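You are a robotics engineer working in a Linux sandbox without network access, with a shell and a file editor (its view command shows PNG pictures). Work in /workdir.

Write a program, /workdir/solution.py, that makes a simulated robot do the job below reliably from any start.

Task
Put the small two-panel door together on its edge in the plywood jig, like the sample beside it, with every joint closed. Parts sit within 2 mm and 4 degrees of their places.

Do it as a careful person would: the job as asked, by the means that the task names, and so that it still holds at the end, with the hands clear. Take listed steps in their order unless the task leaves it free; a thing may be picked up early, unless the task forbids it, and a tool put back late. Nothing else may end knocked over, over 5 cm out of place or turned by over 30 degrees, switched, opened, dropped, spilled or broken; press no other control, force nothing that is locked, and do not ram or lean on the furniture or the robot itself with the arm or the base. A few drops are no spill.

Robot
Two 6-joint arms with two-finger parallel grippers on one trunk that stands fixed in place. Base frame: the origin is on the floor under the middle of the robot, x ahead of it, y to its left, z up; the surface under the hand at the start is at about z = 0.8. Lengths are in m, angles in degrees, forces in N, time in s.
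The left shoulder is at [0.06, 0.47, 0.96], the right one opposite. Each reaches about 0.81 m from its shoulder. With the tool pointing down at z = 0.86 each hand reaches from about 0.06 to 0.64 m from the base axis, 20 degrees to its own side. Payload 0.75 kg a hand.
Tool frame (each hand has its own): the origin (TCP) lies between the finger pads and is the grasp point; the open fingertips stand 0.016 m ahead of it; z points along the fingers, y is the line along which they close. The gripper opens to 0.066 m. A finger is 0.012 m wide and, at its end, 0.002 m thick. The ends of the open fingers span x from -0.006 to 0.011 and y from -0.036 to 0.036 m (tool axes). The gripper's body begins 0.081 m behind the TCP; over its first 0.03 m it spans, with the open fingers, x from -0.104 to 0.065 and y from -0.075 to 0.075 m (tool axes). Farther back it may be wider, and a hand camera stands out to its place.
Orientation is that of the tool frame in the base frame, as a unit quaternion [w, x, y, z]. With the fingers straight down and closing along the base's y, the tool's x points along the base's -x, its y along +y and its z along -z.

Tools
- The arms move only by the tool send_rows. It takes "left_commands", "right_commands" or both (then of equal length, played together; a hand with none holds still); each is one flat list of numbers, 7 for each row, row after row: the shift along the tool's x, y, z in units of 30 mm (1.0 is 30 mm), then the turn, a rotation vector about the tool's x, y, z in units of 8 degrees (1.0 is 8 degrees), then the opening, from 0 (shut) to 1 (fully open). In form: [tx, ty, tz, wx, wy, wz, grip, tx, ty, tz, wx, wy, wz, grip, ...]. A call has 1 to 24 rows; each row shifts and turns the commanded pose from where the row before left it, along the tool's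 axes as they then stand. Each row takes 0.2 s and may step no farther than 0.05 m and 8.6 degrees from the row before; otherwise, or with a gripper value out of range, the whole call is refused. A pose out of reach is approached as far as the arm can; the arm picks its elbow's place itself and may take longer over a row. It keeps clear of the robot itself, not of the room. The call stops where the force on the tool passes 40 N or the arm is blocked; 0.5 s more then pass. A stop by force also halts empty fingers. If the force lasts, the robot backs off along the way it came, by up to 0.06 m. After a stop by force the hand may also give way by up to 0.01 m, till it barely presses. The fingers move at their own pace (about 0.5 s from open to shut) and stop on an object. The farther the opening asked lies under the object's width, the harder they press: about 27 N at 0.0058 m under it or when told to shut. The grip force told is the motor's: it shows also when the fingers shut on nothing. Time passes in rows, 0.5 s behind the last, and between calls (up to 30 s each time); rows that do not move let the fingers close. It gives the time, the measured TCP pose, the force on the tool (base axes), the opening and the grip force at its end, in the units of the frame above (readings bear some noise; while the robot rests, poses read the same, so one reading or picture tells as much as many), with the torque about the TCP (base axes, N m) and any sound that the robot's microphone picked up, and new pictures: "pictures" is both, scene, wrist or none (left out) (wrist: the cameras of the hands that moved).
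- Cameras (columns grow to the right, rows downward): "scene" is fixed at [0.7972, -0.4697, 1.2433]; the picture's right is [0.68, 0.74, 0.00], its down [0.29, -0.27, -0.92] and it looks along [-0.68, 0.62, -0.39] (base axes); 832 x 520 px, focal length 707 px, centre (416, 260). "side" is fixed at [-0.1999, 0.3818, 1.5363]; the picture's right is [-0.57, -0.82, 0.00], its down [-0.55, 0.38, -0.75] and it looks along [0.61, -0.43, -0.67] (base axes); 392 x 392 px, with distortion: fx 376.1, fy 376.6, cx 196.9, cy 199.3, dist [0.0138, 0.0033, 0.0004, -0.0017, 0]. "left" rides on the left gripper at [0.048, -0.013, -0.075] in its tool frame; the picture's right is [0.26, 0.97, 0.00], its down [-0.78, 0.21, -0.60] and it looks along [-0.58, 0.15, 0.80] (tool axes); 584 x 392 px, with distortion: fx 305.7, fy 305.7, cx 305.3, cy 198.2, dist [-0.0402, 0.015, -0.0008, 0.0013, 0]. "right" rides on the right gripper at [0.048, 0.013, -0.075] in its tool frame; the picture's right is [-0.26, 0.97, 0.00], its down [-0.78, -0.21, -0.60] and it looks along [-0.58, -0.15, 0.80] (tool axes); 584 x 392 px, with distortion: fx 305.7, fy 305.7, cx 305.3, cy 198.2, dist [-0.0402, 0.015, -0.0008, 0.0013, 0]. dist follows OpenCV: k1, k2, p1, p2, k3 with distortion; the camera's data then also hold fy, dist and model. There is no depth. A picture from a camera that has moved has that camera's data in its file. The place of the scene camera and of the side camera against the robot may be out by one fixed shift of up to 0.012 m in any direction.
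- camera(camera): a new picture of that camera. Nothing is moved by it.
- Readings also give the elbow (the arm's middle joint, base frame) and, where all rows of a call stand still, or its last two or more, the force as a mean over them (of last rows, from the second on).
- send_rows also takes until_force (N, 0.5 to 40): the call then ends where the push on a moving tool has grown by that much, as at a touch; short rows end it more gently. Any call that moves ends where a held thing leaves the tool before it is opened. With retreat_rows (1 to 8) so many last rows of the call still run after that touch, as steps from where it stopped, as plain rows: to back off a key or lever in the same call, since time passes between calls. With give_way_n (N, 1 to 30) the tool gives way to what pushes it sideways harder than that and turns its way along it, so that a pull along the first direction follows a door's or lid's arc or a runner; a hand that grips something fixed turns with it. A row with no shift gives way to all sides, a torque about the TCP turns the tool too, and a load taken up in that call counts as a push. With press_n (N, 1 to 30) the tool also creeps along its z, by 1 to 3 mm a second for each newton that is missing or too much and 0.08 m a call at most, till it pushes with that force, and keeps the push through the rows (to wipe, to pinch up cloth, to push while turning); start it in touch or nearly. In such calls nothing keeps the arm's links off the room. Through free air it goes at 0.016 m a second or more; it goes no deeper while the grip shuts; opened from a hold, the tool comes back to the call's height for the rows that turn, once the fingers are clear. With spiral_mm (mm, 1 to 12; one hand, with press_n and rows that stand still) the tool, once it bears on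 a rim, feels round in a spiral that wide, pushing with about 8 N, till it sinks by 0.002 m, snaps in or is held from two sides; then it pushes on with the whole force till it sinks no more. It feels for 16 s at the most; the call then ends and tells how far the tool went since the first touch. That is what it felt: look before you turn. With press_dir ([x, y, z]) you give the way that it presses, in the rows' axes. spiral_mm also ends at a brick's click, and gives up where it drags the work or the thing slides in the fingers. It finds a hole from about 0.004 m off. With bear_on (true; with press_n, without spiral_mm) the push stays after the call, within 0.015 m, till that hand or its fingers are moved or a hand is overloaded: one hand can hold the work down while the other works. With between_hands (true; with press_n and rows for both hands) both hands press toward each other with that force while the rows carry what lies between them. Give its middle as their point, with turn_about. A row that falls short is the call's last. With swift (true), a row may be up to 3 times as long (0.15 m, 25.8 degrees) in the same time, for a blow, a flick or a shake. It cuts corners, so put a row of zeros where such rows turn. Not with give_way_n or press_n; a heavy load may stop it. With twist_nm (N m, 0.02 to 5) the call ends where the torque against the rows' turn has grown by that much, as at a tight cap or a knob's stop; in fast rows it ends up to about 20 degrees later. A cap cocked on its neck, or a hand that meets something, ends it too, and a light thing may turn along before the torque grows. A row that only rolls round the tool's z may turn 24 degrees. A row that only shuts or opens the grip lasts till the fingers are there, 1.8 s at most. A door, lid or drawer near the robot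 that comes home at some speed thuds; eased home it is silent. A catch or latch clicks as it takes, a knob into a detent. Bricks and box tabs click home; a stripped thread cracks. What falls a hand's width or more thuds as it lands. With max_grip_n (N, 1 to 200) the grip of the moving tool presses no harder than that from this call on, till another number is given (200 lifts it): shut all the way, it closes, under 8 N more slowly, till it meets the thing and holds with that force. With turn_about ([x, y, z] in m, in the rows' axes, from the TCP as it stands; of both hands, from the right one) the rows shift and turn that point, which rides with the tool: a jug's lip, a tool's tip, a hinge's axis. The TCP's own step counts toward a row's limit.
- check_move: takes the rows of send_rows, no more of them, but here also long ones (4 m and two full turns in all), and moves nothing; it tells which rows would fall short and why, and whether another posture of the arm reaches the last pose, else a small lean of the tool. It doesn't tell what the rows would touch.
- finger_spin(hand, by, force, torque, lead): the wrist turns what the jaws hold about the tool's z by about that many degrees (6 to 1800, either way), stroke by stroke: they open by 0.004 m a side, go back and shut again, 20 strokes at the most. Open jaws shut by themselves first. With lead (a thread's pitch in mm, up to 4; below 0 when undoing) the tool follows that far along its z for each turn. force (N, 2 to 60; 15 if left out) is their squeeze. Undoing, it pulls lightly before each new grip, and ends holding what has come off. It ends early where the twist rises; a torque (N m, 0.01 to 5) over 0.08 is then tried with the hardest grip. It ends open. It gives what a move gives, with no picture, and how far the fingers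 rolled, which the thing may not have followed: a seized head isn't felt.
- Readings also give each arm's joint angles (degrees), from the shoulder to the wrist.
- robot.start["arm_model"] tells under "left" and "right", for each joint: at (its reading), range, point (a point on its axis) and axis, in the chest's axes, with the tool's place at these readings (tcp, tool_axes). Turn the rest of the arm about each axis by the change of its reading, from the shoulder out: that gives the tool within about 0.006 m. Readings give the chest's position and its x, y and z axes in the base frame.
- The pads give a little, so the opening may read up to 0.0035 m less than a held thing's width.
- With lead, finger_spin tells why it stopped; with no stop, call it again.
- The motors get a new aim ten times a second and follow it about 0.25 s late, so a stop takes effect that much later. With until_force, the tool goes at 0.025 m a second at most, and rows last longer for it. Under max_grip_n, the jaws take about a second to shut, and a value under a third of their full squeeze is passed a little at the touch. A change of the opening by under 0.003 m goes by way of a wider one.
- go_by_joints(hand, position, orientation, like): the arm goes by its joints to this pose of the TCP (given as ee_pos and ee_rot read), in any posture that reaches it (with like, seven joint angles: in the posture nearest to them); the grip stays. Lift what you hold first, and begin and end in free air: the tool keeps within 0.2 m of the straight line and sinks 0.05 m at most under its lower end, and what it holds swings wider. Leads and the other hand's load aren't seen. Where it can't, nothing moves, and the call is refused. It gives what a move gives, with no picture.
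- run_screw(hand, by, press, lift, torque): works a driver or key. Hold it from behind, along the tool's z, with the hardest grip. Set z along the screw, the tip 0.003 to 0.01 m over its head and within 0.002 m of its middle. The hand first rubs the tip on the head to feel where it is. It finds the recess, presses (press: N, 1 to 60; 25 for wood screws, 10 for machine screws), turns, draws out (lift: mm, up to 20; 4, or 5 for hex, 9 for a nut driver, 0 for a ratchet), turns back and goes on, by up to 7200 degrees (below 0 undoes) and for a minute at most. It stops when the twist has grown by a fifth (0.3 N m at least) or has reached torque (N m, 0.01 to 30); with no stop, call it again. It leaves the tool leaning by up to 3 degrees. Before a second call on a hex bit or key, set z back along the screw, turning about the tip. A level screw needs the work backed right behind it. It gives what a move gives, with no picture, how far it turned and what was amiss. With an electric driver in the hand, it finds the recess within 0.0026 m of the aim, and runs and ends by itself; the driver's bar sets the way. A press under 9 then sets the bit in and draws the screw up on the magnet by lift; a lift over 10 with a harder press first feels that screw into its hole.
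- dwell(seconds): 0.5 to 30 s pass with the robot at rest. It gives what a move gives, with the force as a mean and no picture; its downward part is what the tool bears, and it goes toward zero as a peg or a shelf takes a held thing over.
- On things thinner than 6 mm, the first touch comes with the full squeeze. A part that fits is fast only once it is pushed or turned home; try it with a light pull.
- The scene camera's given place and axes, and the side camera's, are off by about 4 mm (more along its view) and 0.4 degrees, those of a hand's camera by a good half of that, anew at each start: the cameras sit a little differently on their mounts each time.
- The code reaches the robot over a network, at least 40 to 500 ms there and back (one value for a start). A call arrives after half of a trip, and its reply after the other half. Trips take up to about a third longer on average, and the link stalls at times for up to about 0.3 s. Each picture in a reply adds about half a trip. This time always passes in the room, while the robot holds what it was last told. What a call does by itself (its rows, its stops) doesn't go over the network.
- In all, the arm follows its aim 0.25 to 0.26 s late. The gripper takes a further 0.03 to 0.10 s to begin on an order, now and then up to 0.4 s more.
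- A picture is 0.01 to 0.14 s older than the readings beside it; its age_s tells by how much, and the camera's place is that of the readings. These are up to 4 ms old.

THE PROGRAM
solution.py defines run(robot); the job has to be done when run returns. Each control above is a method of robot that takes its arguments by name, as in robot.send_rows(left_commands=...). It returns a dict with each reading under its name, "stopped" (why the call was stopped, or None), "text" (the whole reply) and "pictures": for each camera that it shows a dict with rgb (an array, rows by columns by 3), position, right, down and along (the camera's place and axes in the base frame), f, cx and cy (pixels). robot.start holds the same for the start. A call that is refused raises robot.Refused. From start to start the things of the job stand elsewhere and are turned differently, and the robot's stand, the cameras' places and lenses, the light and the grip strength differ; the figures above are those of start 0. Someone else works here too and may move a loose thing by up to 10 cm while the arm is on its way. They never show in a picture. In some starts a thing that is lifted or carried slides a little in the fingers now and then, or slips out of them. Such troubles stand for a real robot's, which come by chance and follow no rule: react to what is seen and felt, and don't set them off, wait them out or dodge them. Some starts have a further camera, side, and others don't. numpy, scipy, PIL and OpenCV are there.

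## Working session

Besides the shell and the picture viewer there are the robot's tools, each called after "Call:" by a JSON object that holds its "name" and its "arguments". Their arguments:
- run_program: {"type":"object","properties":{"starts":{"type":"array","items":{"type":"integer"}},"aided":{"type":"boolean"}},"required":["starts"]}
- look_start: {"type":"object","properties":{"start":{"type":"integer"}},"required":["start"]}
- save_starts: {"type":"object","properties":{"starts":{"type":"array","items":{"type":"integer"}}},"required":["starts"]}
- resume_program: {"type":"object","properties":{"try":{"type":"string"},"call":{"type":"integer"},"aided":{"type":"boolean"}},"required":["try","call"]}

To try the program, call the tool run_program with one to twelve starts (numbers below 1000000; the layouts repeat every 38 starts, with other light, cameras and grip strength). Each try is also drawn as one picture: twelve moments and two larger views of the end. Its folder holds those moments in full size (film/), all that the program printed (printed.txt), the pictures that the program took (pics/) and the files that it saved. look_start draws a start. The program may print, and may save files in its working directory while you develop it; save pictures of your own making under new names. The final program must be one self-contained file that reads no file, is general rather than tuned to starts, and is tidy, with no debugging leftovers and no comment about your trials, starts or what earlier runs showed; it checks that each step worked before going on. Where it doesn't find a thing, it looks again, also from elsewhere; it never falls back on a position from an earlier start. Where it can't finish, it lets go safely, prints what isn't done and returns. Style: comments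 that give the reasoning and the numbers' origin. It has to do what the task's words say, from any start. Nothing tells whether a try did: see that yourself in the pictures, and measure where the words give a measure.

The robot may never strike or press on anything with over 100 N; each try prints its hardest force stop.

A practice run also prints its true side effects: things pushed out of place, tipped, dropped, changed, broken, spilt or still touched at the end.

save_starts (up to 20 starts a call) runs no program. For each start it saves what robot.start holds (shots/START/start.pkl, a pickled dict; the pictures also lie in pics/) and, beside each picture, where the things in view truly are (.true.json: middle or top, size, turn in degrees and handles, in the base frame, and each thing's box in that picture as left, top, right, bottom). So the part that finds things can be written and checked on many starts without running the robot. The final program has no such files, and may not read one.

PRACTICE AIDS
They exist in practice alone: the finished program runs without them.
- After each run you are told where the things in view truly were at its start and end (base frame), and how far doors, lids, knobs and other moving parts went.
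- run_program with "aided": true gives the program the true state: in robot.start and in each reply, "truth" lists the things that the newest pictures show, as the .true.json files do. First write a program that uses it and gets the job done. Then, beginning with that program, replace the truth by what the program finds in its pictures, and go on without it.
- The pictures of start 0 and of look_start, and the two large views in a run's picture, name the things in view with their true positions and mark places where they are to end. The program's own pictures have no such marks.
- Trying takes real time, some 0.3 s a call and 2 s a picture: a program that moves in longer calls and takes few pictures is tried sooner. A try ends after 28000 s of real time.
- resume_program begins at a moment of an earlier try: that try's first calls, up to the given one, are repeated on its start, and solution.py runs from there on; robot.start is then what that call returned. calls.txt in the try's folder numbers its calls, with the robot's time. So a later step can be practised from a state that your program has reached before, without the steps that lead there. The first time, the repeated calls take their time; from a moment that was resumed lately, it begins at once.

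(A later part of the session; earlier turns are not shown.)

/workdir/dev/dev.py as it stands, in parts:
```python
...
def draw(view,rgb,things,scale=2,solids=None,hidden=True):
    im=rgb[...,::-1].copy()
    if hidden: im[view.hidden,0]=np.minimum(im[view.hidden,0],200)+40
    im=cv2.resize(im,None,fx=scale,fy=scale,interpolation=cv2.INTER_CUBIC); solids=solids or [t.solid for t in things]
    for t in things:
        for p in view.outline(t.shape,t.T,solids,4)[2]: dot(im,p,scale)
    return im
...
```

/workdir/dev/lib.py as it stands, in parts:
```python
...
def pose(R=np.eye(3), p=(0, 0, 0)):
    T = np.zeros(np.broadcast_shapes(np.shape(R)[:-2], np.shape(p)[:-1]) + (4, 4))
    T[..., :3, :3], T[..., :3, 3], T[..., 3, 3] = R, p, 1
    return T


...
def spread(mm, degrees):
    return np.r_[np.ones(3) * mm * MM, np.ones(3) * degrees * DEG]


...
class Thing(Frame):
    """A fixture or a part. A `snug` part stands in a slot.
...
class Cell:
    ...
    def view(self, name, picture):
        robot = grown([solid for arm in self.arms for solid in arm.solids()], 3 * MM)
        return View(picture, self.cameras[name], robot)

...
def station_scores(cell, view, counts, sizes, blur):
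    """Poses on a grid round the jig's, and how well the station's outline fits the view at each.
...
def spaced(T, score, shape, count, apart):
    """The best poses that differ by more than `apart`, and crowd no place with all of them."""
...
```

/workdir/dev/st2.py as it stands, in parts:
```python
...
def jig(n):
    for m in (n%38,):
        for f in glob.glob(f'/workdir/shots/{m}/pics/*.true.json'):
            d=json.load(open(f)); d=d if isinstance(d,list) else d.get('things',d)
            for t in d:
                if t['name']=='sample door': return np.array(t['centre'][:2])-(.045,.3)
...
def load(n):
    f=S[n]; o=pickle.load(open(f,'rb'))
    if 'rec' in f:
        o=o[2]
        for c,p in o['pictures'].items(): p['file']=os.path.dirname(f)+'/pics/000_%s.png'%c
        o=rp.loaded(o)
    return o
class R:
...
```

```bash
cd /workdir; cat dev/st2.py; echo ------; cat dev/st.py; echo -----; cat finalize.py; echo ----; cat dev_solution.py; diff src_bak_0935/p6*.py src/p6*.py
```

```text
"""st2.py part parts [only...]: find_station on all known first scene pictures"""
import os,glob,json; os.environ['OPENBLAS_NUM_THREADS']='1'
from dev import *
import rp
watchdog(1500)
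def jig(n):
    for m in (n%38,):
        for f in glob.glob(f'/workdir/shots/{m}/pics/*.true.json'):
            d=json.load(open(f)); d=d if isinstance(d,list) else d.get('things',d)
            for t in d:
                if t['name']=='sample door': return np.array(t['centre'][:2])-(.045,.3)
S={}
for f in glob.glob('/workdir/runs/0*/rec.pkl'):
    if int(f.split('/')[-2][:3])>=17: S[int(f.split('/')[-2].split('start')[1])]=f
for f in glob.glob('/workdir/shots/*/start.pkl'): S[int(f.split('/')[-2])]=f
def load(n):
    f=S[n]; o=pickle.load(open(f,'rb'))
    if 'rec' in f:
        o=o[2]
        for c,p in o['pictures'].items(): p['file']=os.path.dirname(f)+'/pics/000_%s.png'%c
        o=rp.loaded(o)
    return o
class R:
    def __init__(s,o): s.start=o
_f=lib.fit; LAST=[]
def fit(*a): o=_f(*a); LAST.append(o); return o
lib.fit=fit
if __name__=='__main__':
  for n in [int(a) for a in sys.argv[3:]] or sorted(S)[int(sys.argv[1])::int(sys.argv[2])]:
    try: r=R(load(n))
    except Exception as e: print(n,'unreadable',e); continue
    c=Cell(r); flat=np.array([MM,MM,.2*MM,0,0,.3*DEG]); t0=time.process_time(); LAST.clear()
    for name,shape,T in STATION:
        th=Thing(c.belief,name,shape,T,flat); th.parent=c.fixtures[0] if c.fixtures else None; c.fixtures.append(th)
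    v=c.view('scene',r.start['pictures']['scene']); cam=v.T[:3,3]; ok=find_station(c,v)
    print(n,n%38,'cam',cam,bool(ok),' '.join('%.2f/%d'%x for x in LAST),'err',((c.fixtures[0].T[:2,3]-jig(n))*1000).round(),'%.1fs'%(time.process_time()-t0),flush=True)
------
import os; os.environ['OPENBLAS_NUM_THREADS']='1'
from dev import *
import rp
watchdog(500)
R=rp.Replay(sys.argv[1]); c=Cell(R)
flat = np.array([MM, MM, 0.2 * MM, 0, 0, 0.3 * DEG])
for name, shape, T in STATION:
    thing = Thing(c.belief, name, shape, T, flat); thing.parent = c.fixtures[0] if c.fixtures else None; c.fixtures.append(thing)
p=R.start['pictures']['scene']; v=c.view('scene',p); print(v.T[:3,3],p['f'])
c.fixtures[0].put(pose(rot(90*DEG*EZ),(float(sys.argv[2]),float(sys.argv[3]),BENCH)),np.array([0.015, 0.015, 0, 0, 0, 1.5 * DEG]))
a=draw(v,p['rgb'],c.fixtures,2); print(c.match(v.camera,[(v,t) for t in c.fixtures],0),c.fixtures[0].T[:3,3]); 
e=np.uint8(np.min(v.to_edge,0)==0)*255
cv2.imwrite('/workdir/v/a.png',np.r_[cv2.resize(a,None,fx=.7,fy=.7,interpolation=cv2.INTER_AREA),cv2.resize(np.dstack([e]*3),None,fx=1.4,fy=1.4)])
-----
"""finalize.py [out] -> the self-contained program: src without its trace lines"""
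import glob,re,sys,ast
src=''.join(open(f).read() for f in sorted(glob.glob('/workdir/src/p*.py')))
src=src.replace('\n\ndef trace(*words):\n    pass\n','')
src=''.join(l for l in src.splitlines(True) if not re.match(r'\s*trace\(',l))
assert 'trace' not in src
tree=ast.parse(src)
# unused names
names=[n.id for n in ast.walk(tree) if isinstance(n,ast.Name) and isinstance(n.ctx,ast.Load)]+[n.attr for n in ast.walk(tree) if isinstance(n,ast.Attribute) and isinstance(n.ctx,ast.Load)]
for n in ast.walk(tree):
    if isinstance(n,(ast.FunctionDef,ast.ClassDef)) and n.name not in names and not n.name.startswith('__') and n.name!='run': print('unused def',n.name)
    if isinstance(n,ast.Name) and isinstance(n.ctx,ast.Store) and n.id not in names and n.id!='_': print('unused name',n.id,n.lineno)
    if isinstance(n,ast.Attribute) and isinstance(n.ctx,ast.Store) and n.attr not in names: print('unused attr',n.attr,n.lineno)
    if isinstance(n,ast.FunctionDef):
        loads={m.id for m in ast.walk(n) if isinstance(m,ast.Name) and isinstance(m.ctx,ast.Load)}
        for m in ast.walk(n):
            if isinstance(m,ast.Name) and isinstance(m.ctx,ast.Store) and m.id not in loads and m.id!='_': print('unused local',n.name,m.id)
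        for a in n.args.args:
            if a.arg not in loads and a.arg!='self': print('unused arg',n.name,a.arg)
print(len(src.splitlines()),'lines, longest',max(map(len,src.splitlines())))
open(sys.argv[1] if len(sys.argv)>1 else '/workdir/solution.py','w').write(src)
----
import sys; sys.path.insert(0,'/workdir/dev')
import wrap
def run(robot): wrap.run(robot,1700)
19a20,36
> def station_scores(cell, view, counts, sizes, blur):
>     """Poses on a grid round the jig's, and how well the station's outline fits the view at each.
> 
>     Only edges at wood count, as those of a mottled floor fit anything.
>     """
>     jig, wood = cell.fixtures[0], cv2.dilate(np.uint8(view.warmth > 0.3), np.ones((15, 15)))
>     edges = [view.outline(thing.shape, thing.T, cell.solids(), 18, whole=True) for thing in cell.fixtures]
>     _, X, _, normals = map(np.concatenate, zip(*edges))
>     poses = nudge(jig.T, np.array(list(itertools.product(*[range(-n, n + 1) for n in counts]))) * sizes)
>     scores = []
>     for T in np.array_split(poses @ inverse(jig.T), len(poses) // 500):
>         u = view.project(apply(T, X))
>         seen, near = view.nearness(u, direction_bin(normals), blur)
>         scores.append(np.where(seen, near * wood[view.pixel(u)[1]], 0.3).mean(1))
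>     return poses, np.concatenate(scores)
> 
> 
21c38
<     """Tries the station's outline all over the bench within the arms' reach."""
---
>     """Searches the bench within the arms' reach. The camera's given height may be a centimetre out."""
23,38c40,50
<     best, steps = np.array([0.45, 0, 90 * DEG]), np.array([6 * MM, 6 * MM, 3 * DEG])
<     for counts, blur in (((30, 45, 3), 5), ((4, 4, 4), 2)):
<         jig.put(pose(rot(best[2] * EZ), (*best[:2], BENCH)), np.array([0.015, 0.015, 0, 0, 0, 1.5 * DEG]))
<         edges = [(thing, apply(thing.local if thing.parent else np.eye(4), thing.shape.points),
<                   *view.outline(thing.shape, thing.T, cell.solids(), 18, whole=True)) for thing in cell.fixtures]
<         local = np.concatenate([points[k] for _, points, k, *_ in edges])
<         bins = direction_bin(np.concatenate([entry[-1] for entry in edges]))
<         grid = best + steps * np.array(list(itertools.product(*[range(-n, n + 1) for n in counts])))
<         scores = []
<         for tries in np.array_split(grid, len(grid) // 500):
<             T = pose(rot(tries[:, 2:] * EZ), np.c_[tries[:, :2], np.full(len(tries), BENCH)])
<             seen, near = view.nearness(view.project(apply(T, local)), bins, blur)
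<             scores.append(np.where(seen, near, 0.3).sum(1))
<         best, steps = grid[np.concatenate(scores).argmax()], steps / 3
<     jig.local = pose(rot(best[2] * EZ), (*best[:2], BENCH))
<     return cell.match(view.camera, [(view, thing) for thing in cell.fixtures], 0.7) >= 0.7
---
>     jig.local = pose(rot(90 * DEG * EZ), (0.45, 0, BENCH))
>     coarse, scores = station_scores(cell, view, (30, 45, 1, 0, 0, 3), spread(6, 3) * [1, 1, 1.5, 0, 0, 1], 5)
>     for k in spaced(coarse, scores, JIG, 6, 30 * MM):
>         jig.local = coarse[k]
>         fine, scores = station_scores(cell, view, (4, 4, 2, 0, 0, 3), spread(2, 1), 2)
>         best = fine[scores.argmax()]
>         jig.put(moved(best, (BENCH - best[2, 3]) * EZ), np.array([0.03, 0.03, 0, 0, 0, 1.5 * DEG]))
>         # A right fit finds three quarters of the edges or more, a wrong one about a third.
>         if cell.match(view.camera, [(view, thing) for thing in cell.fixtures], 0.6, 50) >= 0.6:
>             return True
>     return False
```

```bash
cd /workdir; cat src/p1*.py src/p3*.py
```

```text
"""Puts the small two-panel door together on its edge in the plywood jig.

The order follows from the joints: the bottom stile into the jig, the three rails into its
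mortises, the two panels down the rails' grooves, and the top stile onto the tenons.

The joints have half a millimetre of play, while the arms' readings are out by millimetres and
degrees. So the known shapes of the fixtures and parts are fitted to the edges in every picture,
and one Kalman filter keeps the poses of all things, cameras and arms consistent with them.
Each step is checked by the fingers' gap, the arm's height and new pictures. When a check fails,
the robot frees its hands, looks the bench over again and goes on from what it finds there.
"""

import collections
import contextlib
import functools
import itertools

import cv2
import numpy as np
from scipy.spatial.transform import Rotation

MM = 0.001
DEG = np.pi / 180
BENCH = 0.8
EX, EY, EZ = np.eye(3)


class Setback(Exception):
    """A step did not work out; the job looks at things afresh and tries again."""


# --------------------------------------------------------------------------------------
# Poses (4 x 4 matrices; most helpers also take stacks of them)
# --------------------------------------------------------------------------------------

def unit(v):
    return v / np.maximum(np.linalg.norm(v, axis=-1, keepdims=True), 1e-12)


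def skew(v):
    return np.cross(np.eye(3), np.asarray(v, float)[..., None, :])


def rot(vector):
    angle = np.linalg.norm(vector, axis=-1)[..., None, None]
    k = skew(unit(np.asarray(vector, float)))
    return np.eye(3) + np.sin(angle) * k + (1 - np.cos(angle)) * (k @ k)


def pose(R=np.eye(3), p=(0, 0, 0)):
    T = np.zeros(np.broadcast_shapes(np.shape(R)[:-2], np.shape(p)[:-1]) + (4, 4))
    T[..., :3, :3], T[..., :3, 3], T[..., 3, 3] = R, p, 1
    return T


def inverse(T):
    back = np.swapaxes(T[..., :3, :3], -1, -2)
    return pose(back, -(back @ T[..., :3, 3:])[..., 0])


def apply(T, points):
    return points @ np.swapaxes(T[..., :3, :3], -1, -2) + T[..., None, :3, 3]


def moved(T, shift):
    return pose(T[..., :3, :3], T[..., :3, 3] + shift)


def backed(T, length):
    return moved(T, -length * T[..., :3, 2])


def nudge(T, step):
    """Shifts T by step[:3] and turns it about its own origin by step[3:]."""
    return pose(rot(step[..., 3:]) @ T[..., :3, :3], T[..., :3, 3] + step[..., :3])


def step_to(T, goal):
    """The step that nudges T onto goal."""
    turn = Rotation.from_matrix(goal[:3, :3] @ T[:3, :3].T).as_rotvec()
    return np.r_[goal[:3, 3] - T[:3, 3], turn]


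def lever(arm):
    """How a point at `arm` from a frame's origin shifts with that frame's step (3 x 6)."""
    return np.concatenate([np.broadcast_to(np.eye(3), np.shape(arm) + (3,)), -skew(arm)], -1)


def spread(mm, degrees):
    return np.r_[np.ones(3) * mm * MM, np.ones(3) * degrees * DEG]


def box(x, y, z):
    """Low and high corner in metres from three sizes (centred) or ranges in millimetres."""
    return np.array([(-v / 2, v / 2) if np.isscalar(v) else v for v in (x, y, z)], float).T * MM


def skin(boxes, pitch):
    """Points on the faces of boxes, at most `pitch` apart."""
    points = []
    for low, high in boxes:
        axes = [np.linspace(a, b, int(np.ceil((b - a) / pitch)) + 1) for a, b in zip(low, high)]
        grid = np.stack(np.meshgrid(*axes), -1).reshape(-1, 3)
        points.append(grid[((grid == low) | (grid == high)).any(1)])
    return np.concatenate(points)


def distance(points, solids, cap=50 * MM):
    """Signed distance of points to the nearest of solids (pairs of boxes and pose), up to cap."""
    flat = np.float32(points).reshape(-1, 3).T.copy()
    nearest = np.full(flat.shape[1], cap, np.float32)
    for boxes, T in solids:
        low, high = boxes[:, 0].min(0), boxes[:, 1].max(0)
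        middle, reach = T[:3, :3] @ (high + low) / 2 + T[:3, 3], np.abs(T[:3, :3]) @ (high - low) / 2
        k = np.flatnonzero((np.abs(flat - np.float32(middle)[:, None])
                            < np.float32(reach + cap)[:, None]).all(0))
        local = np.float32(T[:3, :3].T) @ (flat[:, k] - np.float32(T[:3, 3:]))
        for low, high in np.float32(boxes) if len(k) else ():
            out = np.maximum(low[:, None] - local, local - high[:, None])
            gap = np.sqrt((np.maximum(out, 0) ** 2).sum(0)) + np.minimum(out.max(0), 0)
            nearest[k] = np.minimum(nearest[k], gap)
    return nearest.reshape(np.shape(points)[:-1])


def grown(solids, margin):
    return [(boxes + [[-margin], [margin]], T) for boxes, T in solids]


def cast(eye, rays, solids):
    """For rays eye + t * ray: the t at which each first meets a solid, and which one."""
    depth, which = np.full(len(rays), np.inf), np.full(len(rays), -1)

    def entry(origin, slope, low, high):
        a, b = (low - origin)[:, None] * slope, (high - origin)[:, None] * slope
        near, far = np.minimum(a, b).max(0), np.maximum(a, b).min(0)
        return np.where((near < far) & (near > 0), near, np.inf)

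    for n, (boxes, T) in enumerate(solids):
        origin, slope = (eye - T[:3, 3]) @ T[:3, :3], 1 / (T[:3, :3].T @ rays.T + 1e-12)
        low, high = boxes[:, 0].min(0), boxes[:, 1].max(0)
        within = ((low < origin) & (origin < high)).all()
        k = np.flatnonzero(within | (entry(origin, slope, low, high) < depth))
        if len(k):
            t = np.min([entry(origin, slope[:, k], *b) for b in boxes], 0)
            nearer = t < depth[k]
            depth[k[nearer]], which[k[nearer]] = t[nearer], n
    return depth, which


def in_sight(eye, X, solids):
    return (cast(eye, X.reshape(-1, 3) - eye, solids)[0] > 1).reshape(X.shape[:-1])


# --------------------------------------------------------------------------------------
# The shapes of the parts and fixtures
# --------------------------------------------------------------------------------------

class Shape:
    """Boxes minus holes, with sample points every 1.5 mm along all outer edges.

    Rounded edges show `ease` mm inside the sharp ones.
    """

    def __init__(self, wood, solids, holes=(), ease=0.0):
        self.wood, self.ease, self.bulk = wood, ease * MM, np.array(solids)
        # The share of its edges that a true fit finds at the least; those of walnut are faint.
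        self.least = 0.55 if wood == "walnut" else 0.7
        self.half = np.abs(self.bulk).max((0, 1))
        self.skin = skin(solids, 12 * MM)
        self.corners = skin(solids, 1.0)
        self.core = skin(self.bulk + [[2 * MM], [-2 * MM]], 30 * MM)
        cuts = [np.unique(np.round([b[:, k] for b in [*solids, *holes]], 7)) for k in range(3)]
        cells = np.stack(np.meshgrid(*[(c[1:] + c[:-1]) / 2 for c in cuts], indexing="ij"), -1)
        full = np.zeros(cells.shape[:3], bool)
        for group, value in ((solids, True), (holes, False)):
            for low, high in group:
                full[((cells > low) & (cells < high)).all(-1)] = value
        self.boxes = np.array(list(self._merge(cuts, full)))
        rows = np.array(list(self._edges(cuts, full)))
        points, self.along, self.face_a, self.face_b = np.split(rows[:, :12], 4, 1)
        self.points = points - self.ease * (self.face_a + self.face_b)
        self.edge, self.rank = rows[:, 12:14].T.astype(int)
        self.to_corner = rows[:, 14]
        # A few points on every edge, for trying many poses at once.
        count = np.bincount(self.edge)[self.edge]
        few = (self.rank % 16 == 8) | ((self.rank == 0) & (count >= 8) & (count <= 18))
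        self.frame = self.points[few], self.along[few], (self.face_a[few], self.face_b[few])

    @staticmethod
    def _merge(cuts, full):
        """Covers the full cells with few boxes, each grown as far as it goes."""
        todo = full.copy()
        while todo.any():
            low = np.argwhere(todo)[0]
            high = low + 1
            for k, (end, way) in itertools.product(range(3), ((high, 1), (low, -1))):
                while low[k] >= 0 and high[k] <= full.shape[k] \
                        and full[tuple(map(slice, low, high))].all():
                    end[k] += way
                end[k] -= way
            todo[tuple(map(slice, low, high))] = False
            yield [[cuts[k][end[k]] for k in range(3)] for end in (low, high)]

    @staticmethod
    def _edges(cuts, full):
        """An outer edge runs where just one of the four cells round a grid line is full."""
        axes, padded, number = np.eye(3), np.pad(full, 1), 0
        for k, a, b in ((0, 1, 2), (1, 2, 0), (2, 0, 1)):
            for i, j, c in itertools.product(range(len(cuts[a])), range(len(cuts[b])), range(4)):
                four = padded.transpose(a, b, k)[i:i + 2, j:j + 2].reshape(4, -1)
                ends = np.flatnonzero(np.diff(np.int8(four[c] & (four.sum(0) == 1))))
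                for start, stop in cuts[k][ends].reshape(-1, 2):
                    count, number = int((stop - start) / (1.5 * MM)), number + 1
                    for n in range(count):
                        s = (stop - start) * (n + 0.5) / count
                        point = axes[a] * cuts[a][i] + axes[b] * cuts[b][j] + axes[k] * (start + s)
                        yield [*point, *axes[k], *axes[a] * (1 - 2 * (c // 2)),
                               *axes[b] * (1 - 2 * (c % 2)), number, n - count // 2,
                               min(s, stop - start - s)]


# Sizes in mm, measured from the hand cameras' pictures to about 0.2 mm. Every part's axes
# are those it has in the door: x along the stiles, y through the door, z up. The grooves
# are 6.4 wide for tenons and panel tongues of about 5.3, which leaves half a millimetre a side.
GROOVE = 6.4
STILE = Shape("maple", [box(260, 18, 35)],
              [box(244.4, GROOVE, (9.3, 17.5))]
              + [box(x, GROOVE, (-2.5, 17.5)) for x in ((-122.2, -102.8), 18.6, (102.8, 122.2))])
END_RAIL = Shape("maple", [box(35, 18, 100), box(18.4, 5.2, 138)],
                 [box((9.2, 17.5), GROOVE, 100)], ease=0.35)
CROSS_RAIL = Shape("maple", [box(34, 18, 100), box(17.6, 5.2, 138)],
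                   [box(x, GROOVE, 100) for x in ((8.8, 17), (-17, -8.8))], ease=0.35)
PANEL = Shape("walnut", [box(93, 5.3, 115), box(68.5, 13, 90.5)], ease=0.3)
JIG = Shape("ply", [box(296, 67.4, (0, 27.6))], [box(261.6, 20, (12, 27.6))], ease=0.15)
PANEL_RACK = Shape("ply", [box(125, 100, (0, 35.8))],
                   [box(96.3, y, (4, 35.8)) for y in ((-35.2, -20.8), (20.8, 35.2))], ease=0.15)
RAIL_RACK = Shape("ply", [box(170, 60, (0, 23.8))],
                  [box((x - 3.8, x + 3.8), 21, (4, 23.8)) for x in (-58, 0, 58)], ease=0.15)
SAMPLE = Shape("maple", [box(260, 18, (12, 182))],
               [box(x, y, (47, 147)) for x in ((-95, -17), (17, 95)) for y in ((-9, -3), (3, 9))],
               ease=0.1)
# Until it is seen where their grooves are, parts are fitted without them.
STILE_BLANK = Shape("maple", STILE.bulk)
RAIL_BLANK = Shape("maple", (END_RAIL.bulk + CROSS_RAIL.bulk) / 2, ease=0.35)

# The turns that leave a cube, and those that leave a part, looking the same.
CUBE = Rotation.create_group("O").as_matrix()
HALF_TURNS = pose(rot(np.pi * np.eye(4, 3, -1)))
SYMMETRIES = {STILE: HALF_TURNS[[0, 3]], END_RAIL: HALF_TURNS[:2], CROSS_RAIL: HALF_TURNS, PANEL: HALF_TURNS}


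def trace(*words):
    pass


# --------------------------------------------------------------------------------------
# What is known: one Kalman filter over the poses of arms, cameras and things
# --------------------------------------------------------------------------------------

class Belief:
    """Frames, and the joint covariance P of their errors (six entries each)."""

    def __init__(self):
        self.frames, self.P = [], np.zeros((0, 0))

    def correct(self, x):
        for frame, step in zip(self.frames, x.reshape(-1, 6)):
            frame.correct(step)

    def save(self):
        return self.P.copy(), [dict(vars(frame)) for frame in self.frames]

    def restore(self, saved):
        self.P = saved[0].copy()
        for frame, state in zip(self.frames, saved[1]):
            vars(frame).update(state)


class Frame:
    """An uncertain pose, given in its parent's axes."""

    def __init__(self, belief, local, sigma, parent=None):
        self.belief, self.span = belief, slice(len(belief.P), len(belief.P) + 6)
        belief.frames.append(self)
        belief.P = np.pad(belief.P, (0, 6))
        self.put(local, sigma, parent)

    @property
    def T(self):
        return self.local if self.parent is None else self.parent.T @ self.local

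    def put(self, local, sigma, parent=None):
        self.local, self.parent = local, parent
        self.fade(0, sigma)

    def fade(self, keep, sigma):
        """Keeps that share of the frame's error, and adds new ones (six sizes, or a mode a row)."""
        P, modes = self.belief.P, np.diag(sigma) if np.ndim(sigma) == 1 else sigma
        P[self.span] *= keep
        P[:, self.span] *= keep
        P[self.span, self.span] += modes.T @ modes

    def correct(self, step):
        self.local = nudge(self.local, step)

    def own_jacobian(self):
        return np.eye(6)

    def jacobian(self, at):
        """How the belief's entries shift the point `at`, riding with this frame, and turn it."""
        J = np.zeros((6, len(self.belief.P))) if self.parent is None else self.parent.jacobian(at)
        axes = np.eye(3) if self.parent is None else self.parent.T[:3, :3]
        carry = np.r_[lever(at - self.T[:3, 3]), np.eye(6)[3:]]
        J[:, self.span] = carry @ np.kron(np.eye(2), axes) @ self.own_jacobian()
        return J

    def attach(self, parent):
        """From now on the frame rides with `parent`, or with None it stays where it is."""
        T, P = self.T, self.belief.P
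        J, origin = self.jacobian(T[:3, 3]), np.eye(4)
        if parent is not None:
            J, origin = J - parent.jacobian(T[:3, 3]), parent.T
        change = np.eye(len(P))
        change[self.span] = np.kron(np.eye(2), origin[:3, :3].T) @ J
        self.belief.P = change @ P @ change.T
        self.local, self.parent = inverse(origin) @ T, parent


class Joints(Frame):
    """The tool's pose at the joint readings q; its six errors are the joints' zero offsets."""

    offsets = q = np.zeros(6)

    def correct(self, step):
        self.offsets = self.offsets + step
        self.local = forward(self.q + self.offsets)

    def own_jacobian(self):
        return jacobian(self.q + self.offsets)


class Thing(Frame):
    """A fixture or a part. A `snug` part stands in a slot.

    By the odds of its `grooves` a part is taken to be of a `kind`. That is also the `shape`
    that is fitted to pictures once it is certain; until then its `blank` is.
    """

    def __init__(self, belief, name, shape, T, sigma):
        super().__init__(belief, T, sigma)
        self.name, self.shape, self.kind, self.blank = name, shape, shape, shape
        self.snug, self.grooves = False, np.zeros(2)

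    @property
    def solid(self):
        return self.shape.boxes, self.T


# --------------------------------------------------------------------------------------
# Pictures, and the fit of known shapes to their edges
# --------------------------------------------------------------------------------------

BINS = 12


def camera_pose(picture):
    u, _, v = np.linalg.svd(np.array([picture[k] for k in ("right", "down", "along")], float).T)
    return pose(u @ v, picture["position"])


class View:
    """One picture with its edges, its wood colours and where the robot hides the view."""

    def __init__(self, picture, camera, robot_solids):
        self.camera, self.robot_solids = camera, robot_solids
        self.focal = np.array([picture["f"], picture.get("fy", picture["f"])])
        self.centre = np.array([picture["cx"], picture["cy"]]) - 0.5
        self.dist = np.array(picture.get("dist", np.zeros(5)), float)
        rgb = cv2.GaussianBlur(np.float32(picture["rgb"]), (0, 0), 0.7)
        self.size = np.array(rgb.shape[1::-1])
        self.image = rgb @ np.float32([[1 / 3, 1, -0.5], [1 / 3, 0, 1], [1 / 3, -1, -0.5]])

        # Warmth is log(red / blue) over that of the pale bench: about 0.45 on plywood and
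        # 0.6 to 1.3 on maple, whatever the brightness. The casts differ by up to 0.15.
        self.light = rgb.max(-1)
        warmth = np.log((rgb[..., 0] + 2) / (rgb[..., 2] + 2))
        pale = (self.light > 100) & (warmth < 0.25)
        tint, self.bench_light = [np.median(v[pale]) if pale.sum() > 2000 else usual
                                  for v, usual in ((warmth, 0.07), (self.light, 170))]
        self.warmth = warmth - tint

        # The robot is black; so is its table, hence only black within its outline counts.
        black = np.uint8((self.light < 100) & (self.light - rgb.min(-1) < 8 + 0.25 * self.light))
        black = cv2.dilate(cv2.morphologyEx(black, cv2.MORPH_OPEN, np.ones((3, 3))), np.ones((9, 9)))
        grid = np.stack(np.meshgrid(*[np.arange(4, n + 4, 8) for n in self.size]), -1)
        outline = cast(self.T[:3, 3], self.rays(grid), robot_solids)[1] >= 0
        outline = cv2.dilate(np.uint8(outline.reshape(grid.shape[:2])), np.ones((5, 5)))
        self.hidden = black * np.kron(outline, np.ones((8, 8)))[:len(rgb), :self.size[0]] > 0
        self.hidden = np.pad(self.hidden[4:-4, 4:-4], 4, constant_values=True)

    @property
    def T(self):
        return self.camera.T

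    def to_edge(self):
        """For each of BINS directions, how many eighths of a pixel off such an edge runs."""
        level = cv2.GaussianBlur(self.image[..., 0], (0, 0), 1.5)[..., None] + 25
        gx, gy = (cv2.Sobel(self.image, cv2.CV_32F, *k, scale=250) / level for k in ((1, 0), (0, 1)))
        a, b, c = (gx * gx).sum(-1), (gy * gy).sum(-1), (gx * gy).sum(-1)
        angle, size = np.arctan2(2 * c, a - b) / 2, np.sqrt((a + b) / 2 + np.hypot((a - b) / 2, c))
        edges = cv2.Canny(np.int16(size * np.cos(angle)), np.int16(size * np.sin(angle)), 50, 100,
                          L2gradient=True) * ~self.hidden > 0
        return np.stack([cv2.convertScaleAbs(np.minimum(32, cv2.distanceTransform(
            np.uint8(~edges | (np.cos(2 * (angle - k * np.pi / BINS)) < np.cos(30 * DEG))),
            cv2.DIST_L2, 3)), alpha=8) for k in range(BINS)])

    def colour_odds(self, wood):
        """For each pixel, the log odds that it shows this wood. Maple is warmer than plywood."""
        if wood == "maple":
            odds = (self.warmth - 0.62) * 8
        else:
            odds = np.minimum((self.warmth - 0.2) * 8, (0.6 * self.bench_light - self.light) / 15)
        return cv2.dilate(np.clip(odds, -2, 0.5), np.ones((3, 3)))

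    def nearness(self, u, bins, blur):
        """Whether the places u can be seen, and from 0 to 1 how near to such edges they are."""
        seen, index = self.pixel(u)
        return seen, np.exp(-0.5 * (np.arange(256) / (8 * blur)) ** 2)[self.to_edge[(bins, *index)]]

    def project(self, X):
        T = self.T
        local = T[:3, :3].T @ X.reshape(-1, 3).T - (T[:3, 3] @ T[:3, :3])[:, None]
        x, y = np.clip(local[:2] / np.maximum(local[2], MM), -1.6, 1.6)
        (k1, k2, p1, p2), r = self.dist[:4], x * x + y * y
        scale = 1 + (k1 + k2 * r) * r + 2 * p2 * x + 2 * p1 * y
        return np.stack([(x * scale + p2 * r) * self.focal[0] + self.centre[0],
                         (y * scale + p1 * r) * self.focal[1] + self.centre[1]], -1).reshape(X.shape[:-1] + (2,))

    def slope(self, X):
        """How the pixels of the points X change with them (2 x 3 each)."""
        steps = self.project(X[..., None, :] + np.eye(4, 3) * 1e-6)
        return np.swapaxes(steps[..., :3, :] - steps[..., 3:, :], -1, -2) / 1e-6

    def rays(self, pixels):
        x = cv2.undistortPoints(((pixels - self.centre) / self.focal).reshape(-1, 1, 2),
                                np.eye(3), self.dist)[:, 0]
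        return np.c_[x, np.ones(len(x))] @ self.T[:3, :3].T

    def pixel(self, u):
        """Whether the places u can be seen, and their index into the picture."""
        index = tuple(np.clip(u[..., k] + 0.5, 0, self.size[k] - 1).astype(int) for k in (1, 0))
        return ~self.hidden[index], index

    def sees(self, X, solids):
        """Which of the points X are in the picture and hidden by neither solids nor robot."""
        eye = self.T[:3, 3]
        return self.pixel(self.project(X))[0] & ((X - eye) @ self.T[:3, 2] > 0.03) & in_sight(eye, X, solids)

    def outline(self, shape, T, solids, pitch, whole=False):
        """Points about `pitch` pixels apart on the shape's edges that no solid hides.

        Gives their numbers, places, pixels and the edges' normals in the picture.
        """
        camera, R = self.T, T[:3, :3]
        eye, X = camera[:3, 3], apply(T, shape.points)
        facing = unit((eye - X) @ R)
        k = np.flatnonzero((np.maximum((shape.face_a * facing).sum(1), (shape.face_b * facing).sum(1)) > 0.02)
                           & ((X - eye) @ camera[:3, 2] > 0.03))
        u = self.project(X[k])
        along = self.project(X[k] + shape.along[k] @ R.T * MM) - u
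        scale = np.linalg.norm(along, axis=1) + 1e-9
        keep = (shape.rank[k] % np.maximum(1, np.round(pitch / (1.5 * scale))) == 0) \
            & (shape.to_corner[k] / MM * scale > 2) & (whole | ((u > -30) & (u < self.size + 30)).all(1))
        k, u, along = k[keep], u[keep], along[keep]
        proud = X[k] + (shape.face_a + shape.face_b)[k] @ R.T * (shape.ease + 0.2 * MM)
        keep = cast(eye, proud - eye, solids)[0] > 1
        return k[keep], X[k[keep]], u[keep], unit(along[keep])[:, ::-1] * [1, -1]

    def edges_near(self, u, normal, window):
        """Along each normal, the offset of the likeliest edge and its contrast."""
        s = np.arange(-window - 2, window + 2.1, 0.5)
        line = u[:, None] + s[:, None] * normal[:, None]
        profile = sum(cv2.remap(self.image, np.float32(line + (normal[:, ::-1] * [a, -a])[:, None]),
                                None, cv2.INTER_LINEAR, borderMode=cv2.BORDER_REPLICATE)
                      for a in (-1.2, 0, 1.2)) / 3
        change = np.linalg.norm(profile[:, 3:] - profile[:, :-3], axis=-1) / 1.5
        a, b, c, s = change[:, :-2], change[:, 1:-1], change[:, 2:], s[1:-4] + 0.75
        contrast = b / ((profile[:, 4:-1, 0] + profile[:, 1:-4, 0]) / 2 + 25)
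        contrast *= (b >= a) & (b > c) & (contrast > 0.025)
        best = np.arange(len(u)), (np.minimum(contrast, 0.12) * np.exp(-0.85 * (s / window) ** 2)).argmax(1)
        return s[best[1]] + 0.25 * ((a - c) / np.minimum(a - 2 * b + c, -1e-6))[best], contrast[best]


def direction_bin(normal):
    return np.round(np.arctan2(normal[..., 1], normal[..., 0]) / np.pi * BINS).astype(int) % BINS


def against(view, thing):
    """How the belief's entries move the thing against the view's camera (6 x entries)."""
    at = thing.T[:3, 3]
    return thing.jacobian(at) - view.camera.jacobian(at)


def search(frame, pairs, solids, rng):
    """Tries poses all over the frame's uncertainty; gives the correction that fits best.

    A cross-entropy search on the distance to like-running edges. It is left out where
    the outlines are known to a pixel or so, which `fit` takes in by itself.
    """
    P = frame.belief.P
    G = frame.jacobian(frame.T[:3, 3])
    modes = np.linalg.solve(np.linalg.cholesky(G @ P @ G.T + 1e-12 * np.eye(6)), G @ P).T
    groups = []
    for view, thing in pairs:
        k, X, u, normal = view.outline(thing.shape, thing.T, solids, 5)
        # A long edge counts little more than a short one, which alone fixes the way along it.
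        edge = thing.shape.edge[k]
        keep = rng.random(len(k)) < 1.3 / np.sqrt(np.bincount(edge)[edge])
        X, u, normal = X[keep], u[keep], normal[keep]
        J = view.slope(X) @ lever(X - thing.T[:3, 3]) @ (against(view, thing) @ modes)
        groups.append((view, u, direction_bin(normal), J))
    shifts = np.concatenate([np.linalg.norm(group[3], axis=(1, 2)) for group in groups])
    if len(shifts) < 15 or np.percentile(shifts, 80) < 1.5:
        return np.zeros(len(P))
    every = len(shifts) // 400 + 1
    tries = rng.normal(size=(1500, 6))
    for blur in np.geomspace(np.clip(np.median(shifts) / 2, 2, 6), 1.2, 9):
        score = -0.5 * (tries ** 2).sum(1)
        for view, u, bins, J in groups:
            seen, near = view.nearness(u[::every] + np.tensordot(tries, J[::every], (1, 2)), bins[::every], blur)
            score += np.where(seen, near, 0.35).sum(1)
        best = tries[np.argsort(-score)[:40]]
        scatter = rng.multivariate_normal(np.zeros(6), 0.4 * np.cov(best.T) + 1e-5 * np.eye(6), 480)
        tries = np.r_[best, np.tile(best, (12, 1)) + scatter]
    return modes @ best[0]


def measure(view, thing, solids, window):
    """Edge offsets in pixels, their weights, and how they change with the thing's step."""
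    k, X, u, normal = view.outline(thing.shape, thing.T, solids, 5)
    edge, apart = thing.shape.edge[k], u[:, None] - u
    # Two edges that nearly coincide in the picture blur into one, and tell nothing.
    twin = (np.abs((apart * normal[:, None]).sum(-1)) < 3) & ((apart ** 2).sum(-1) < 30) \
        & (np.abs(normal @ normal.T) > 0.9) & (edge[:, None] != edge)
    keep, eye = view.pixel(u)[0], view.T[:3, 3]
    if keep.any() and thing.shape.wood == "walnut":
        # Inner edges of dark wood are too faint to blur its outline, and too round from nearby.
        outer = np.any([cast(eye, view.rays(u + beside), [thing.solid])[1] < 0 for beside in (normal, -normal)], 0)
        twin &= outer | ~outer[:, None]
        keep &= np.linalg.norm(X - eye, axis=1) > np.where(outer, 0.07, 0.12)
    keep &= ~twin.any(1)
    if not keep.any():
        return None
    X, normal, edge = X[keep], normal[keep], edge[keep]
    offset, contrast = view.edges_near(u[keep], normal, window)
    # A point is good to 0.3 px, but those of one edge share another 0.2 px; edges that lie
    # on the bench are smeared by their shadow.
    length = np.bincount(edge)[edge]
    weight = np.minimum(contrast / 0.08, 1) / (0.09 + 0.04 * length)
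    weight[X[:, 2] < BENCH + 2 * MM] *= 0.1
    slope = (normal[:, None] @ view.slope(X) @ lever(X - thing.T[:3, 3]))[:, 0]
    return offset, weight, slope, length ** -0.5


def fit(belief, pairs, solids, start):
    """Updates the belief from the edges of (view, thing) pairs, beginning at `start`.

    An iterated filter step with robust weights. `solids` gives the present occluders.
    Returns the share of edge points that were found, and how many there were to find.
    """
    x, P = start, belief.P
    belief.correct(x)
    for window in (4, 3, 2):
        occluders = solids()
        seen = [(view, thing, *edges) for view, thing in pairs
                if (edges := measure(view, thing, occluders, window))]
        if not seen:
            belief.correct(-x)
            return 0.0, 0
        G = np.concatenate([against(view, thing) for view, thing, *_ in seen])
        # The shapes are not exact, so no picture tells more than this.
        S = G @ P @ G.T + np.diag(np.tile(spread(0.1, 0.05), len(seen)) ** 2)
        y = now = (G @ x).reshape(-1, 6)
        for cut in np.linspace(window, window / 2, 5):
            A, b = np.zeros_like(S), np.zeros(len(S))
            for n, (_, _, offset, weight, g, _) in enumerate(seen):
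                miss = offset - g @ (y[n] - now[n])
                gw = g.T * weight * np.maximum(1 - (miss / cut) ** 2, 0) ** 2
                block = slice(6 * n, 6 * n + 6)
                A[block, block], b[block] = gw @ g, gw @ (offset + g @ now[n])
            gain = np.linalg.inv(np.eye(len(S)) + A @ S)
            y = (S @ gain @ b).reshape(-1, 6)
        x, before = P @ G.T @ gain @ b, x
        belief.correct(x - before)
    P = P - P @ G.T @ gain @ A @ G @ P
    belief.P = (P + P.T) / 2
    # An edge is found within 0.9 px, or from nearby within the 0.45 mm that its rounding blurs.
    found = np.concatenate([(weight > 0) & (np.abs(offset - g @ (y[n] - now[n]))
                                            < np.maximum(0.9, np.linalg.norm(g[:, :3], axis=1) * 0.45 * MM))
                            for n, (_, _, offset, weight, g, _) in enumerate(seen)])
    return np.average(found, weights=np.concatenate([entry[-1] for entry in seen])), len(found)
```

```bash
cd /workdir; cat src/p5*.py; cd dev; timeout 120 python st2.py 0 1 226
```

```text
# --------------------------------------------------------------------------------------
# The work cell: looking at things and moving among them
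# --------------------------------------------------------------------------------------

# In the base frame (mm): the bench top, and the robot's own table, pole and arm bases.
ROOM = np.array([box(3000, 3000, (700, 800)), box((-500, 168), 1500, (700, 834)),
                 box((-200, 0), 140, (700, 2000)),
                 box((-60, 165), (-570, -370), (700, 990)), box((-60, 165), (370, 570), (700, 990))])
# The bench's near edge runs along the jig, this far from its middle.
BENCH_EDGE = 0.2
PARKED = np.array([-10, -25, 95, 0, 100, 0]) * DEG


class Cell:
    def __init__(self, robot):
        self.robot, self.belief, self.rng = robot, Belief(), np.random.default_rng(0)
        self.left, self.right = self.arms = [Arm(robot, self.belief, side) for side in ("left", "right")]
        self.left.mate, self.right.mate = self.right, self.left
        self.scene = Frame(self.belief, camera_pose(robot.start["pictures"]["scene"]), spread(8, 0.5))
        self.cameras = {"scene": self.scene, **{arm.side: arm.camera for arm in self.arms}}
        self.fixtures, self.parts, self.lost, self.around = [], [], [], []
        self.spare = itertools.cycle([Frame(self.belief, np.eye(4), spread(0, 0)) for _ in range(20)])

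    @property
    def furniture(self):
        """The room, and then what stands round the station and is known against the jig."""
        return [(ROOM, np.eye(4))] + [(boxes, self.fixtures[0].T) for boxes in self.around]

    def keep(self, camera):
        """A frame that stays where the camera is now."""
        frame = next(self.spare)
        frame.put(np.eye(4), spread(0, 0), camera)
        frame.attach(None)
        return frame

    def lose(self, part):
        self.parts.remove(part)
        self.lost.append(part)
        part.put(np.eye(4), spread(0, 0))
        part.shape = part.kind = part.blank
        part.snug, part.grooves = False, np.zeros(2)

    def solids(self, *left_out):
        """What may hide a part from view."""
        things = [thing for thing in self.fixtures + self.parts if thing not in left_out]
        return [thing.solid for thing in things] + self.furniture[1:2]

    def obstacles(self, *left_out):
        things = [thing for thing in self.fixtures + self.parts if thing not in left_out]
        return self.furniture + [(thing.shape.bulk, thing.T) for thing in things]

    @contextlib.contextmanager
    def keeping_off(self, boxes):
        """Plans as if these boxes, given in the jig's axes, were in the way."""
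        self.around.append(boxes)
        try:
            yield
        finally:
            self.around.pop()

    @contextlib.contextmanager
    def without(self, gone):
        """Plans as if these parts were out of the way."""
        parts, self.parts = self.parts, [part for part in self.parts if part not in gone]
        try:
            yield
        finally:
            self.parts = parts

    def inland(self, X):
        """How far the points X are from the bench's near edge."""
        return BENCH_EDGE - apply(inverse(self.fixtures[0].T), X)[..., 1]

    def view(self, name, picture):
        robot = grown([solid for arm in self.arms for solid in arm.solids()], 3 * MM)
        return View(picture, self.cameras[name], robot)

    def snapshot(self, name):
        return self.view(name, self.robot.camera(camera=name)["pictures"][name])

    def match(self, frame, pairs, least, fewest=20):
        """Fits the pairs, searching over the frame's pose. Keeps a fit that finds enough edges."""
        saved = self.belief.save()
        share, count = fit(self.belief, pairs, self.solids, search(frame, pairs, self.solids(), self.rng))
        if share < least or count < fewest:
            self.belief.restore(saved)
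        return share * (count >= fewest)

    def track(self, part, views, modes, or_colour=False):
        """Finds a part again that may have moved by these modes, or by several times as much.

        With `or_colour`, a part whose edges are unclear is taken to be there if its colour is.
        """
        dark = part.shape.wood == "walnut"
        # A wider search has to do clearly better, the more so where it could hide faint edges
        # in a neighbour. A panel seen edge-on is no ground for one.
        lead = 0.12 if part.snug else 0.08 if dark else 0.03
        facing = max(abs(unit(view.T[:3, 3] - part.T[:3, 3]) @ part.T[:3, 1]) for view in views)
        saved, best, shares = self.belief.save(), None, []
        for size in (1,) if dark and facing < 0.45 else (1, 3, 6):
            part.fade(1, modes * size)
            shares.append(self.match(part, [(view, part) for view in views], 0))
            if best is None or shares[-1] > best[0] + lead:
                best = shares[-1], self.belief.save()
            self.belief.restore(saved)
            if best[0] > min(1 - lead, 0.92 if dark else 0.85):
                break
        self.belief.restore(best[1])
        trace("track", part, shares, best[0] > part.shape.least, self.coloured(part, views))
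        # Shade and glare take some of the colour; what stands in a slot has the benefit of that doubt.
        colour = 0.55 if part.snug else 0.85
        if best[0] > part.shape.least or (or_colour and best[0] > 0.55 and self.coloured(part, views) > colour):
            return True
        self.belief.restore(saved)
        if not or_colour:
            return False
        part.fade(1, modes)
        # Maple has clear edges; where under half of them show, the colour is another part's.
        return (dark or not 0 < shares[0] < 0.5) and self.coloured(part, views) > colour

    def coloured(self, part, views, unseen=1.0):
        """The share of the part's place that has its wood's colour; `unseen` if little is in sight."""
        X = apply(part.T, part.shape.core)
        odds = np.concatenate([view.colour_odds(part.shape.wood)[view.pixel(view.project(X))[1]]
                               [view.sees(X, self.solids(part))] for view in views])
        return np.mean(odds > -0.7) if len(odds) > 8 else unseen

    def find_ends(self, part, views):
        """Slid along itself, a stile still fits with all its long edges; so that is tried too."""
        saved = kept = self.belief.save()
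        pairs, along = [(view, part) for view in views], np.r_[part.T[:3, 0], 0, 0, 0] * MM
        best = self.match(part, pairs, 0) + 0.03
        for shift in (-25, 25, -75, 75):
            self.belief.restore(saved)
            part.correct(shift * along)
            part.fade(1, np.r_[np.diag(spread(0.5, 0.3)), [15 * along]])
            if (share := self.match(part, pairs, 0)) > best:
                best, kept = share, self.belief.save()
        self.belief.restore(kept)

    def still_there(self, part, views):
        """Checks on a part that no hand holds. In a slot it can hardly do more than lean."""
        if not part.snug:
            found = self.track(part, views, spread(1, 1))
            if found and part.blank is STILE_BLANK:
                self.find_ends(part, views)
            return found
        along = part.T[:3, 0] * 0.6 * DEG
        lean = np.r_[np.cross(along, (part.T[2, 3] - BENCH) * EZ), along]
        return self.track(part, views, np.r_[np.diag(spread(0.3, 0.2)), [lean]], or_colour=True)

    def locate(self, arm, view, least):
        """Places a hand's camera by the fixtures in its picture.

        A search may end on a half-right fit, so a poor one is run again. If many edges are in
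        sight and none fit, the arm's offsets have been learnt wrongly, and are learnt anew.
        """
        saved = kept = self.belief.save()
        best, pairs = 0, [(view, thing) for thing in self.fixtures]
        for doubt, fewest, needed in ((0, 20, least), (0, 100, least), (0.25, 100, 0.85), (0.6, 100, 0.85)):
            if best <= (0 if doubt else 0.9):
                self.belief.restore(saved)
                arm.distrust(doubt)
                share = self.match(arm.camera, pairs, 0, fewest)
                if share > max(best, needed):
                    best, kept = share, self.belief.save()
                    trace("RELEARNT" if doubt else "located", arm.side, doubt, fewest, share)
        self.belief.restore(kept)

    def views(self, reply, least=0.65):
        views = {name: self.view(name, reply["pictures"][name]) for name in self.cameras if name in reply["pictures"]}
        for arm in self.arms:
            if arm.side in views:
                self.locate(arm, views[arm.side], least)
        return list(views.values())

    def look(self, *arms, pictures="both"):
        """Pictures come with a row of standing still, and so with readings of the same moment."""
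        still = {arm.side + "_commands": [0] * 6 + [min(1, arm.opened / OPEN)] for arm in arms}
        reply = self.robot.send_rows(**still, pictures=pictures)
        for arm in self.arms:
            arm.read(reply)
        return self.views(reply)

    def route(self, arm, goal, margin):
        """A clear way to the joint readings `goal`, by random trees grown from both its ends."""
        obstacles = self.obstacles(arm.load) + arm.mate.solids()
        points, ends, rng = arm.points(), np.array([arm.q, goal]), self.rng
        at_ends = arm.clearance(ends, points, obstacles)

        def over_bench(Q):
            return self.inland((arm.pose_at(Q) @ arm.load.local)[:, :3, 3])

        def clear(a, b):
            Q = np.linspace(a, b, int(np.abs(b - a).sum() / (4 * DEG)) + 2)
            # Near its ends the way may be as tight as they are.
            growth = np.abs(Q[:, None] - ends).max(-1) * 0.1 * strict ** 2
            needed = np.minimum(margin * strict, (at_ends - MM + growth).min(1))
            if arm.load and over_bench(Q).min() < min(40 * MM, *over_bench(ends) - 5 * MM):
                return False
            return all((arm.clearance(Q[k], points, obstacles) > needed[k]).all()
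                       for k in (slice(2, None, 5), slice(None)))

        trees = [[[end]] for end in ends]
        for n, strict in enumerate(np.linspace(1, 0.4, 900)):
            tree, way = trees[n % 2], trees[n % 2][rng.integers(len(trees[n % 2]))]
            # Steps lead mostly up or back from the work: of the tool as it is, or of the joints.
            T, size = arm.pose_at(way[-1]), rng.random() * (n > 0)
            if rng.random() < 0.6:
                q = arm.reading_for(backed(moved(T, size * rng.normal((0, 0, 0.1), 0.04)), size * rng.uniform(0, 0.08)))
            else:
                q = way[-1] + size * rng.normal([0, -25, 5, 0, 5, 0], [12, 15, 20, 25, 20, 25]) * DEG
            if n and (leeway(q) < 0 or not clear(way[-1], q)):
                continue
            tree.append(way + [q] if n else way)
            other = min(trees[1 - n % 2], key=lambda way: np.abs(way[-1] - q).sum() * rng.uniform(1, 2))
            if clear(tree[-1][-1], other[-1]):
                path = (tree[-1] + other[::-1])[::1 - 2 * (n % 2)]
                for k in range(len(path) - 2, 0, -1):
                    if clear(path[k - 1], path[k + 1]):
                        del path[k]
                return path[1:]
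        return None

    def travel(self, arm, goal, margin=25 * MM, pictures=None):
        path = self.route(arm, goal, margin)
        if path is None:
            raise Setback(f"the {arm.side} arm has no clear way")
        return arm.follow(path, pictures=pictures)

    def park(self, arm):
        if np.abs(arm.q - PARKED * arm.signs).max() > 5 * DEG:
            arm.opening = 0 if arm.load else OPEN
            self.travel(arm, PARKED * arm.signs)

    def viewpoints(self, arm, target, near, far, margin):
        """Clear, reachable joint readings at which the hand's camera has the target in sight."""
        toward = unit(self.rng.normal(size=(8000, 3)))
        toward[:, 2] = -np.abs(toward[:, 2])
        right = unit(np.cross(toward, self.rng.normal(size=toward.shape)))
        # The fingers hide the lower half of the picture, so the target goes above its middle.
        R = np.stack([right, np.cross(toward, right), toward], -1) @ rot(-11 * DEG * EX)
        eye = target - toward * self.rng.uniform(near, far, (len(R), 1))
        Q = arm.reading_for(pose(R, eye) @ inverse(arm.camera.local))
        Q = Q[(leeway(Q) > 3 * DEG) & (np.abs(Q[:, 3]) < 100 * DEG)][:500]
        return Q[arm.clearance(Q, gripper_points(OPEN), self.obstacles() + arm.mate.solids()) > margin]
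226 36 cam [0.52 0.74 1.19] False 0.38/416 0.38/390 0.34/372 0.32/465 0.47/542 0.37/396 err [14. 16.] 2.2s
```

```bash
cd /workdir/dev; cat > st4.py <<'EOF'
import os; os.environ['OPENBLAS_NUM_THREADS']='1'
from st2 import *
n=int(sys.argv[1]); r=R(load(n)); c=Cell(r); flat=np.array([MM,MM,.2*MM,0,0,.3*DEG])
for name,shape,T in STATION:
    th=Thing(c.belief,name,shape,T,flat); th.parent=c.fixtures[0] if c.fixtures else None; c.fixtures.append(th)
p=r.start['pictures']['scene']; v=c.view('scene',p); J=c.fixtures[0]
def d(T): return ((T[:3,3]-np.r_[jig(n),BENCH])*1000).round(), round(np.arctan2(T[1,0],T[0,0])/DEG,1)
J.local = pose(rot(90 * DEG * EZ), (0.45, 0, BENCH))
coarse, scores = station_scores(c, v, (30, 45, 1, 0, 0, 3), spread(6, 3) * [1, 1, 1.5, 0, 0, 1], 5)
ims=[]
for k in spaced(coarse, scores, JIG, 6, 30 * MM):
    J.local=coarse[k]
    fine, s = station_scores(c, v, (4, 4, 2, 0, 0, 3), spread(2, 1), 2)
    b=fine[s.argmax()]; print(d(coarse[k]),round(scores[k],3),d(b),round(s.max(),3))
    if not ims: J.local=b; ims.append(draw(v,p['rgb'],c.fixtures,2))
J.local=pose(rot(90*DEG*EZ),(*jig(n),BENCH))
fine, s = station_scores(c, v, (8, 8, 8, 0, 0, 2), spread(2, 1), 2)
for k in np.argsort(-s)[:5]: print('true',d(fine[k]),s[k])
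J.local=fine[s.argmax()]; ims.append(draw(v,p['rgb'],c.fixtures,2))
cv2.imwrite('/workdir/v/a.png',np.concatenate([cv2.resize(a,None,fx=.7,fy=.7,interpolation=cv2.INTER_AREA) for a in ims]))
EOF
timeout 120 python st4.py 226
```

```text
(array([ 22., -18.,   0.]), np.float64(96.0)) 0.568 (array([ 16., -10.,  -4.]), np.float64(94.0)) 0.427
(array([-14., -72.,  -9.]), np.float64(90.0)) 0.562 (array([-12., -80.,  -7.]), np.float64(91.0)) 0.391
(array([ -20., -168.,   -9.]), np.float64(87.0)) 0.559 (array([ -16., -174.,  -11.]), np.float64(90.0)) 0.35
(array([  -2., -132.,   -9.]), np.float64(90.0)) 0.553 (array([   4., -138.,  -13.]), np.float64(88.0)) 0.376
(array([-14.,  -0.,   0.]), np.float64(90.0)) 0.549 (array([-6., -2.,  2.]), np.float64(87.0)) 0.398
(array([22., 24.,  9.]), np.float64(96.0)) 0.545 (array([14., 16.,  9.]), np.float64(94.0)) 0.406
true (array([10., 10.,  6.]), np.float64(90.0)) 0.5808284620389076
true (array([10.,  6.,  6.]), np.float64(90.0)) 0.5799961603731036
true (array([10.,  2.,  4.]), np.float64(90.0)) 0.5798969709852673
true (array([10.,  8.,  6.]), np.float64(90.0)) 0.5788522956514067
true (array([10.,  4.,  4.]), np.float64(90.0)) 0.5787757208342441
```

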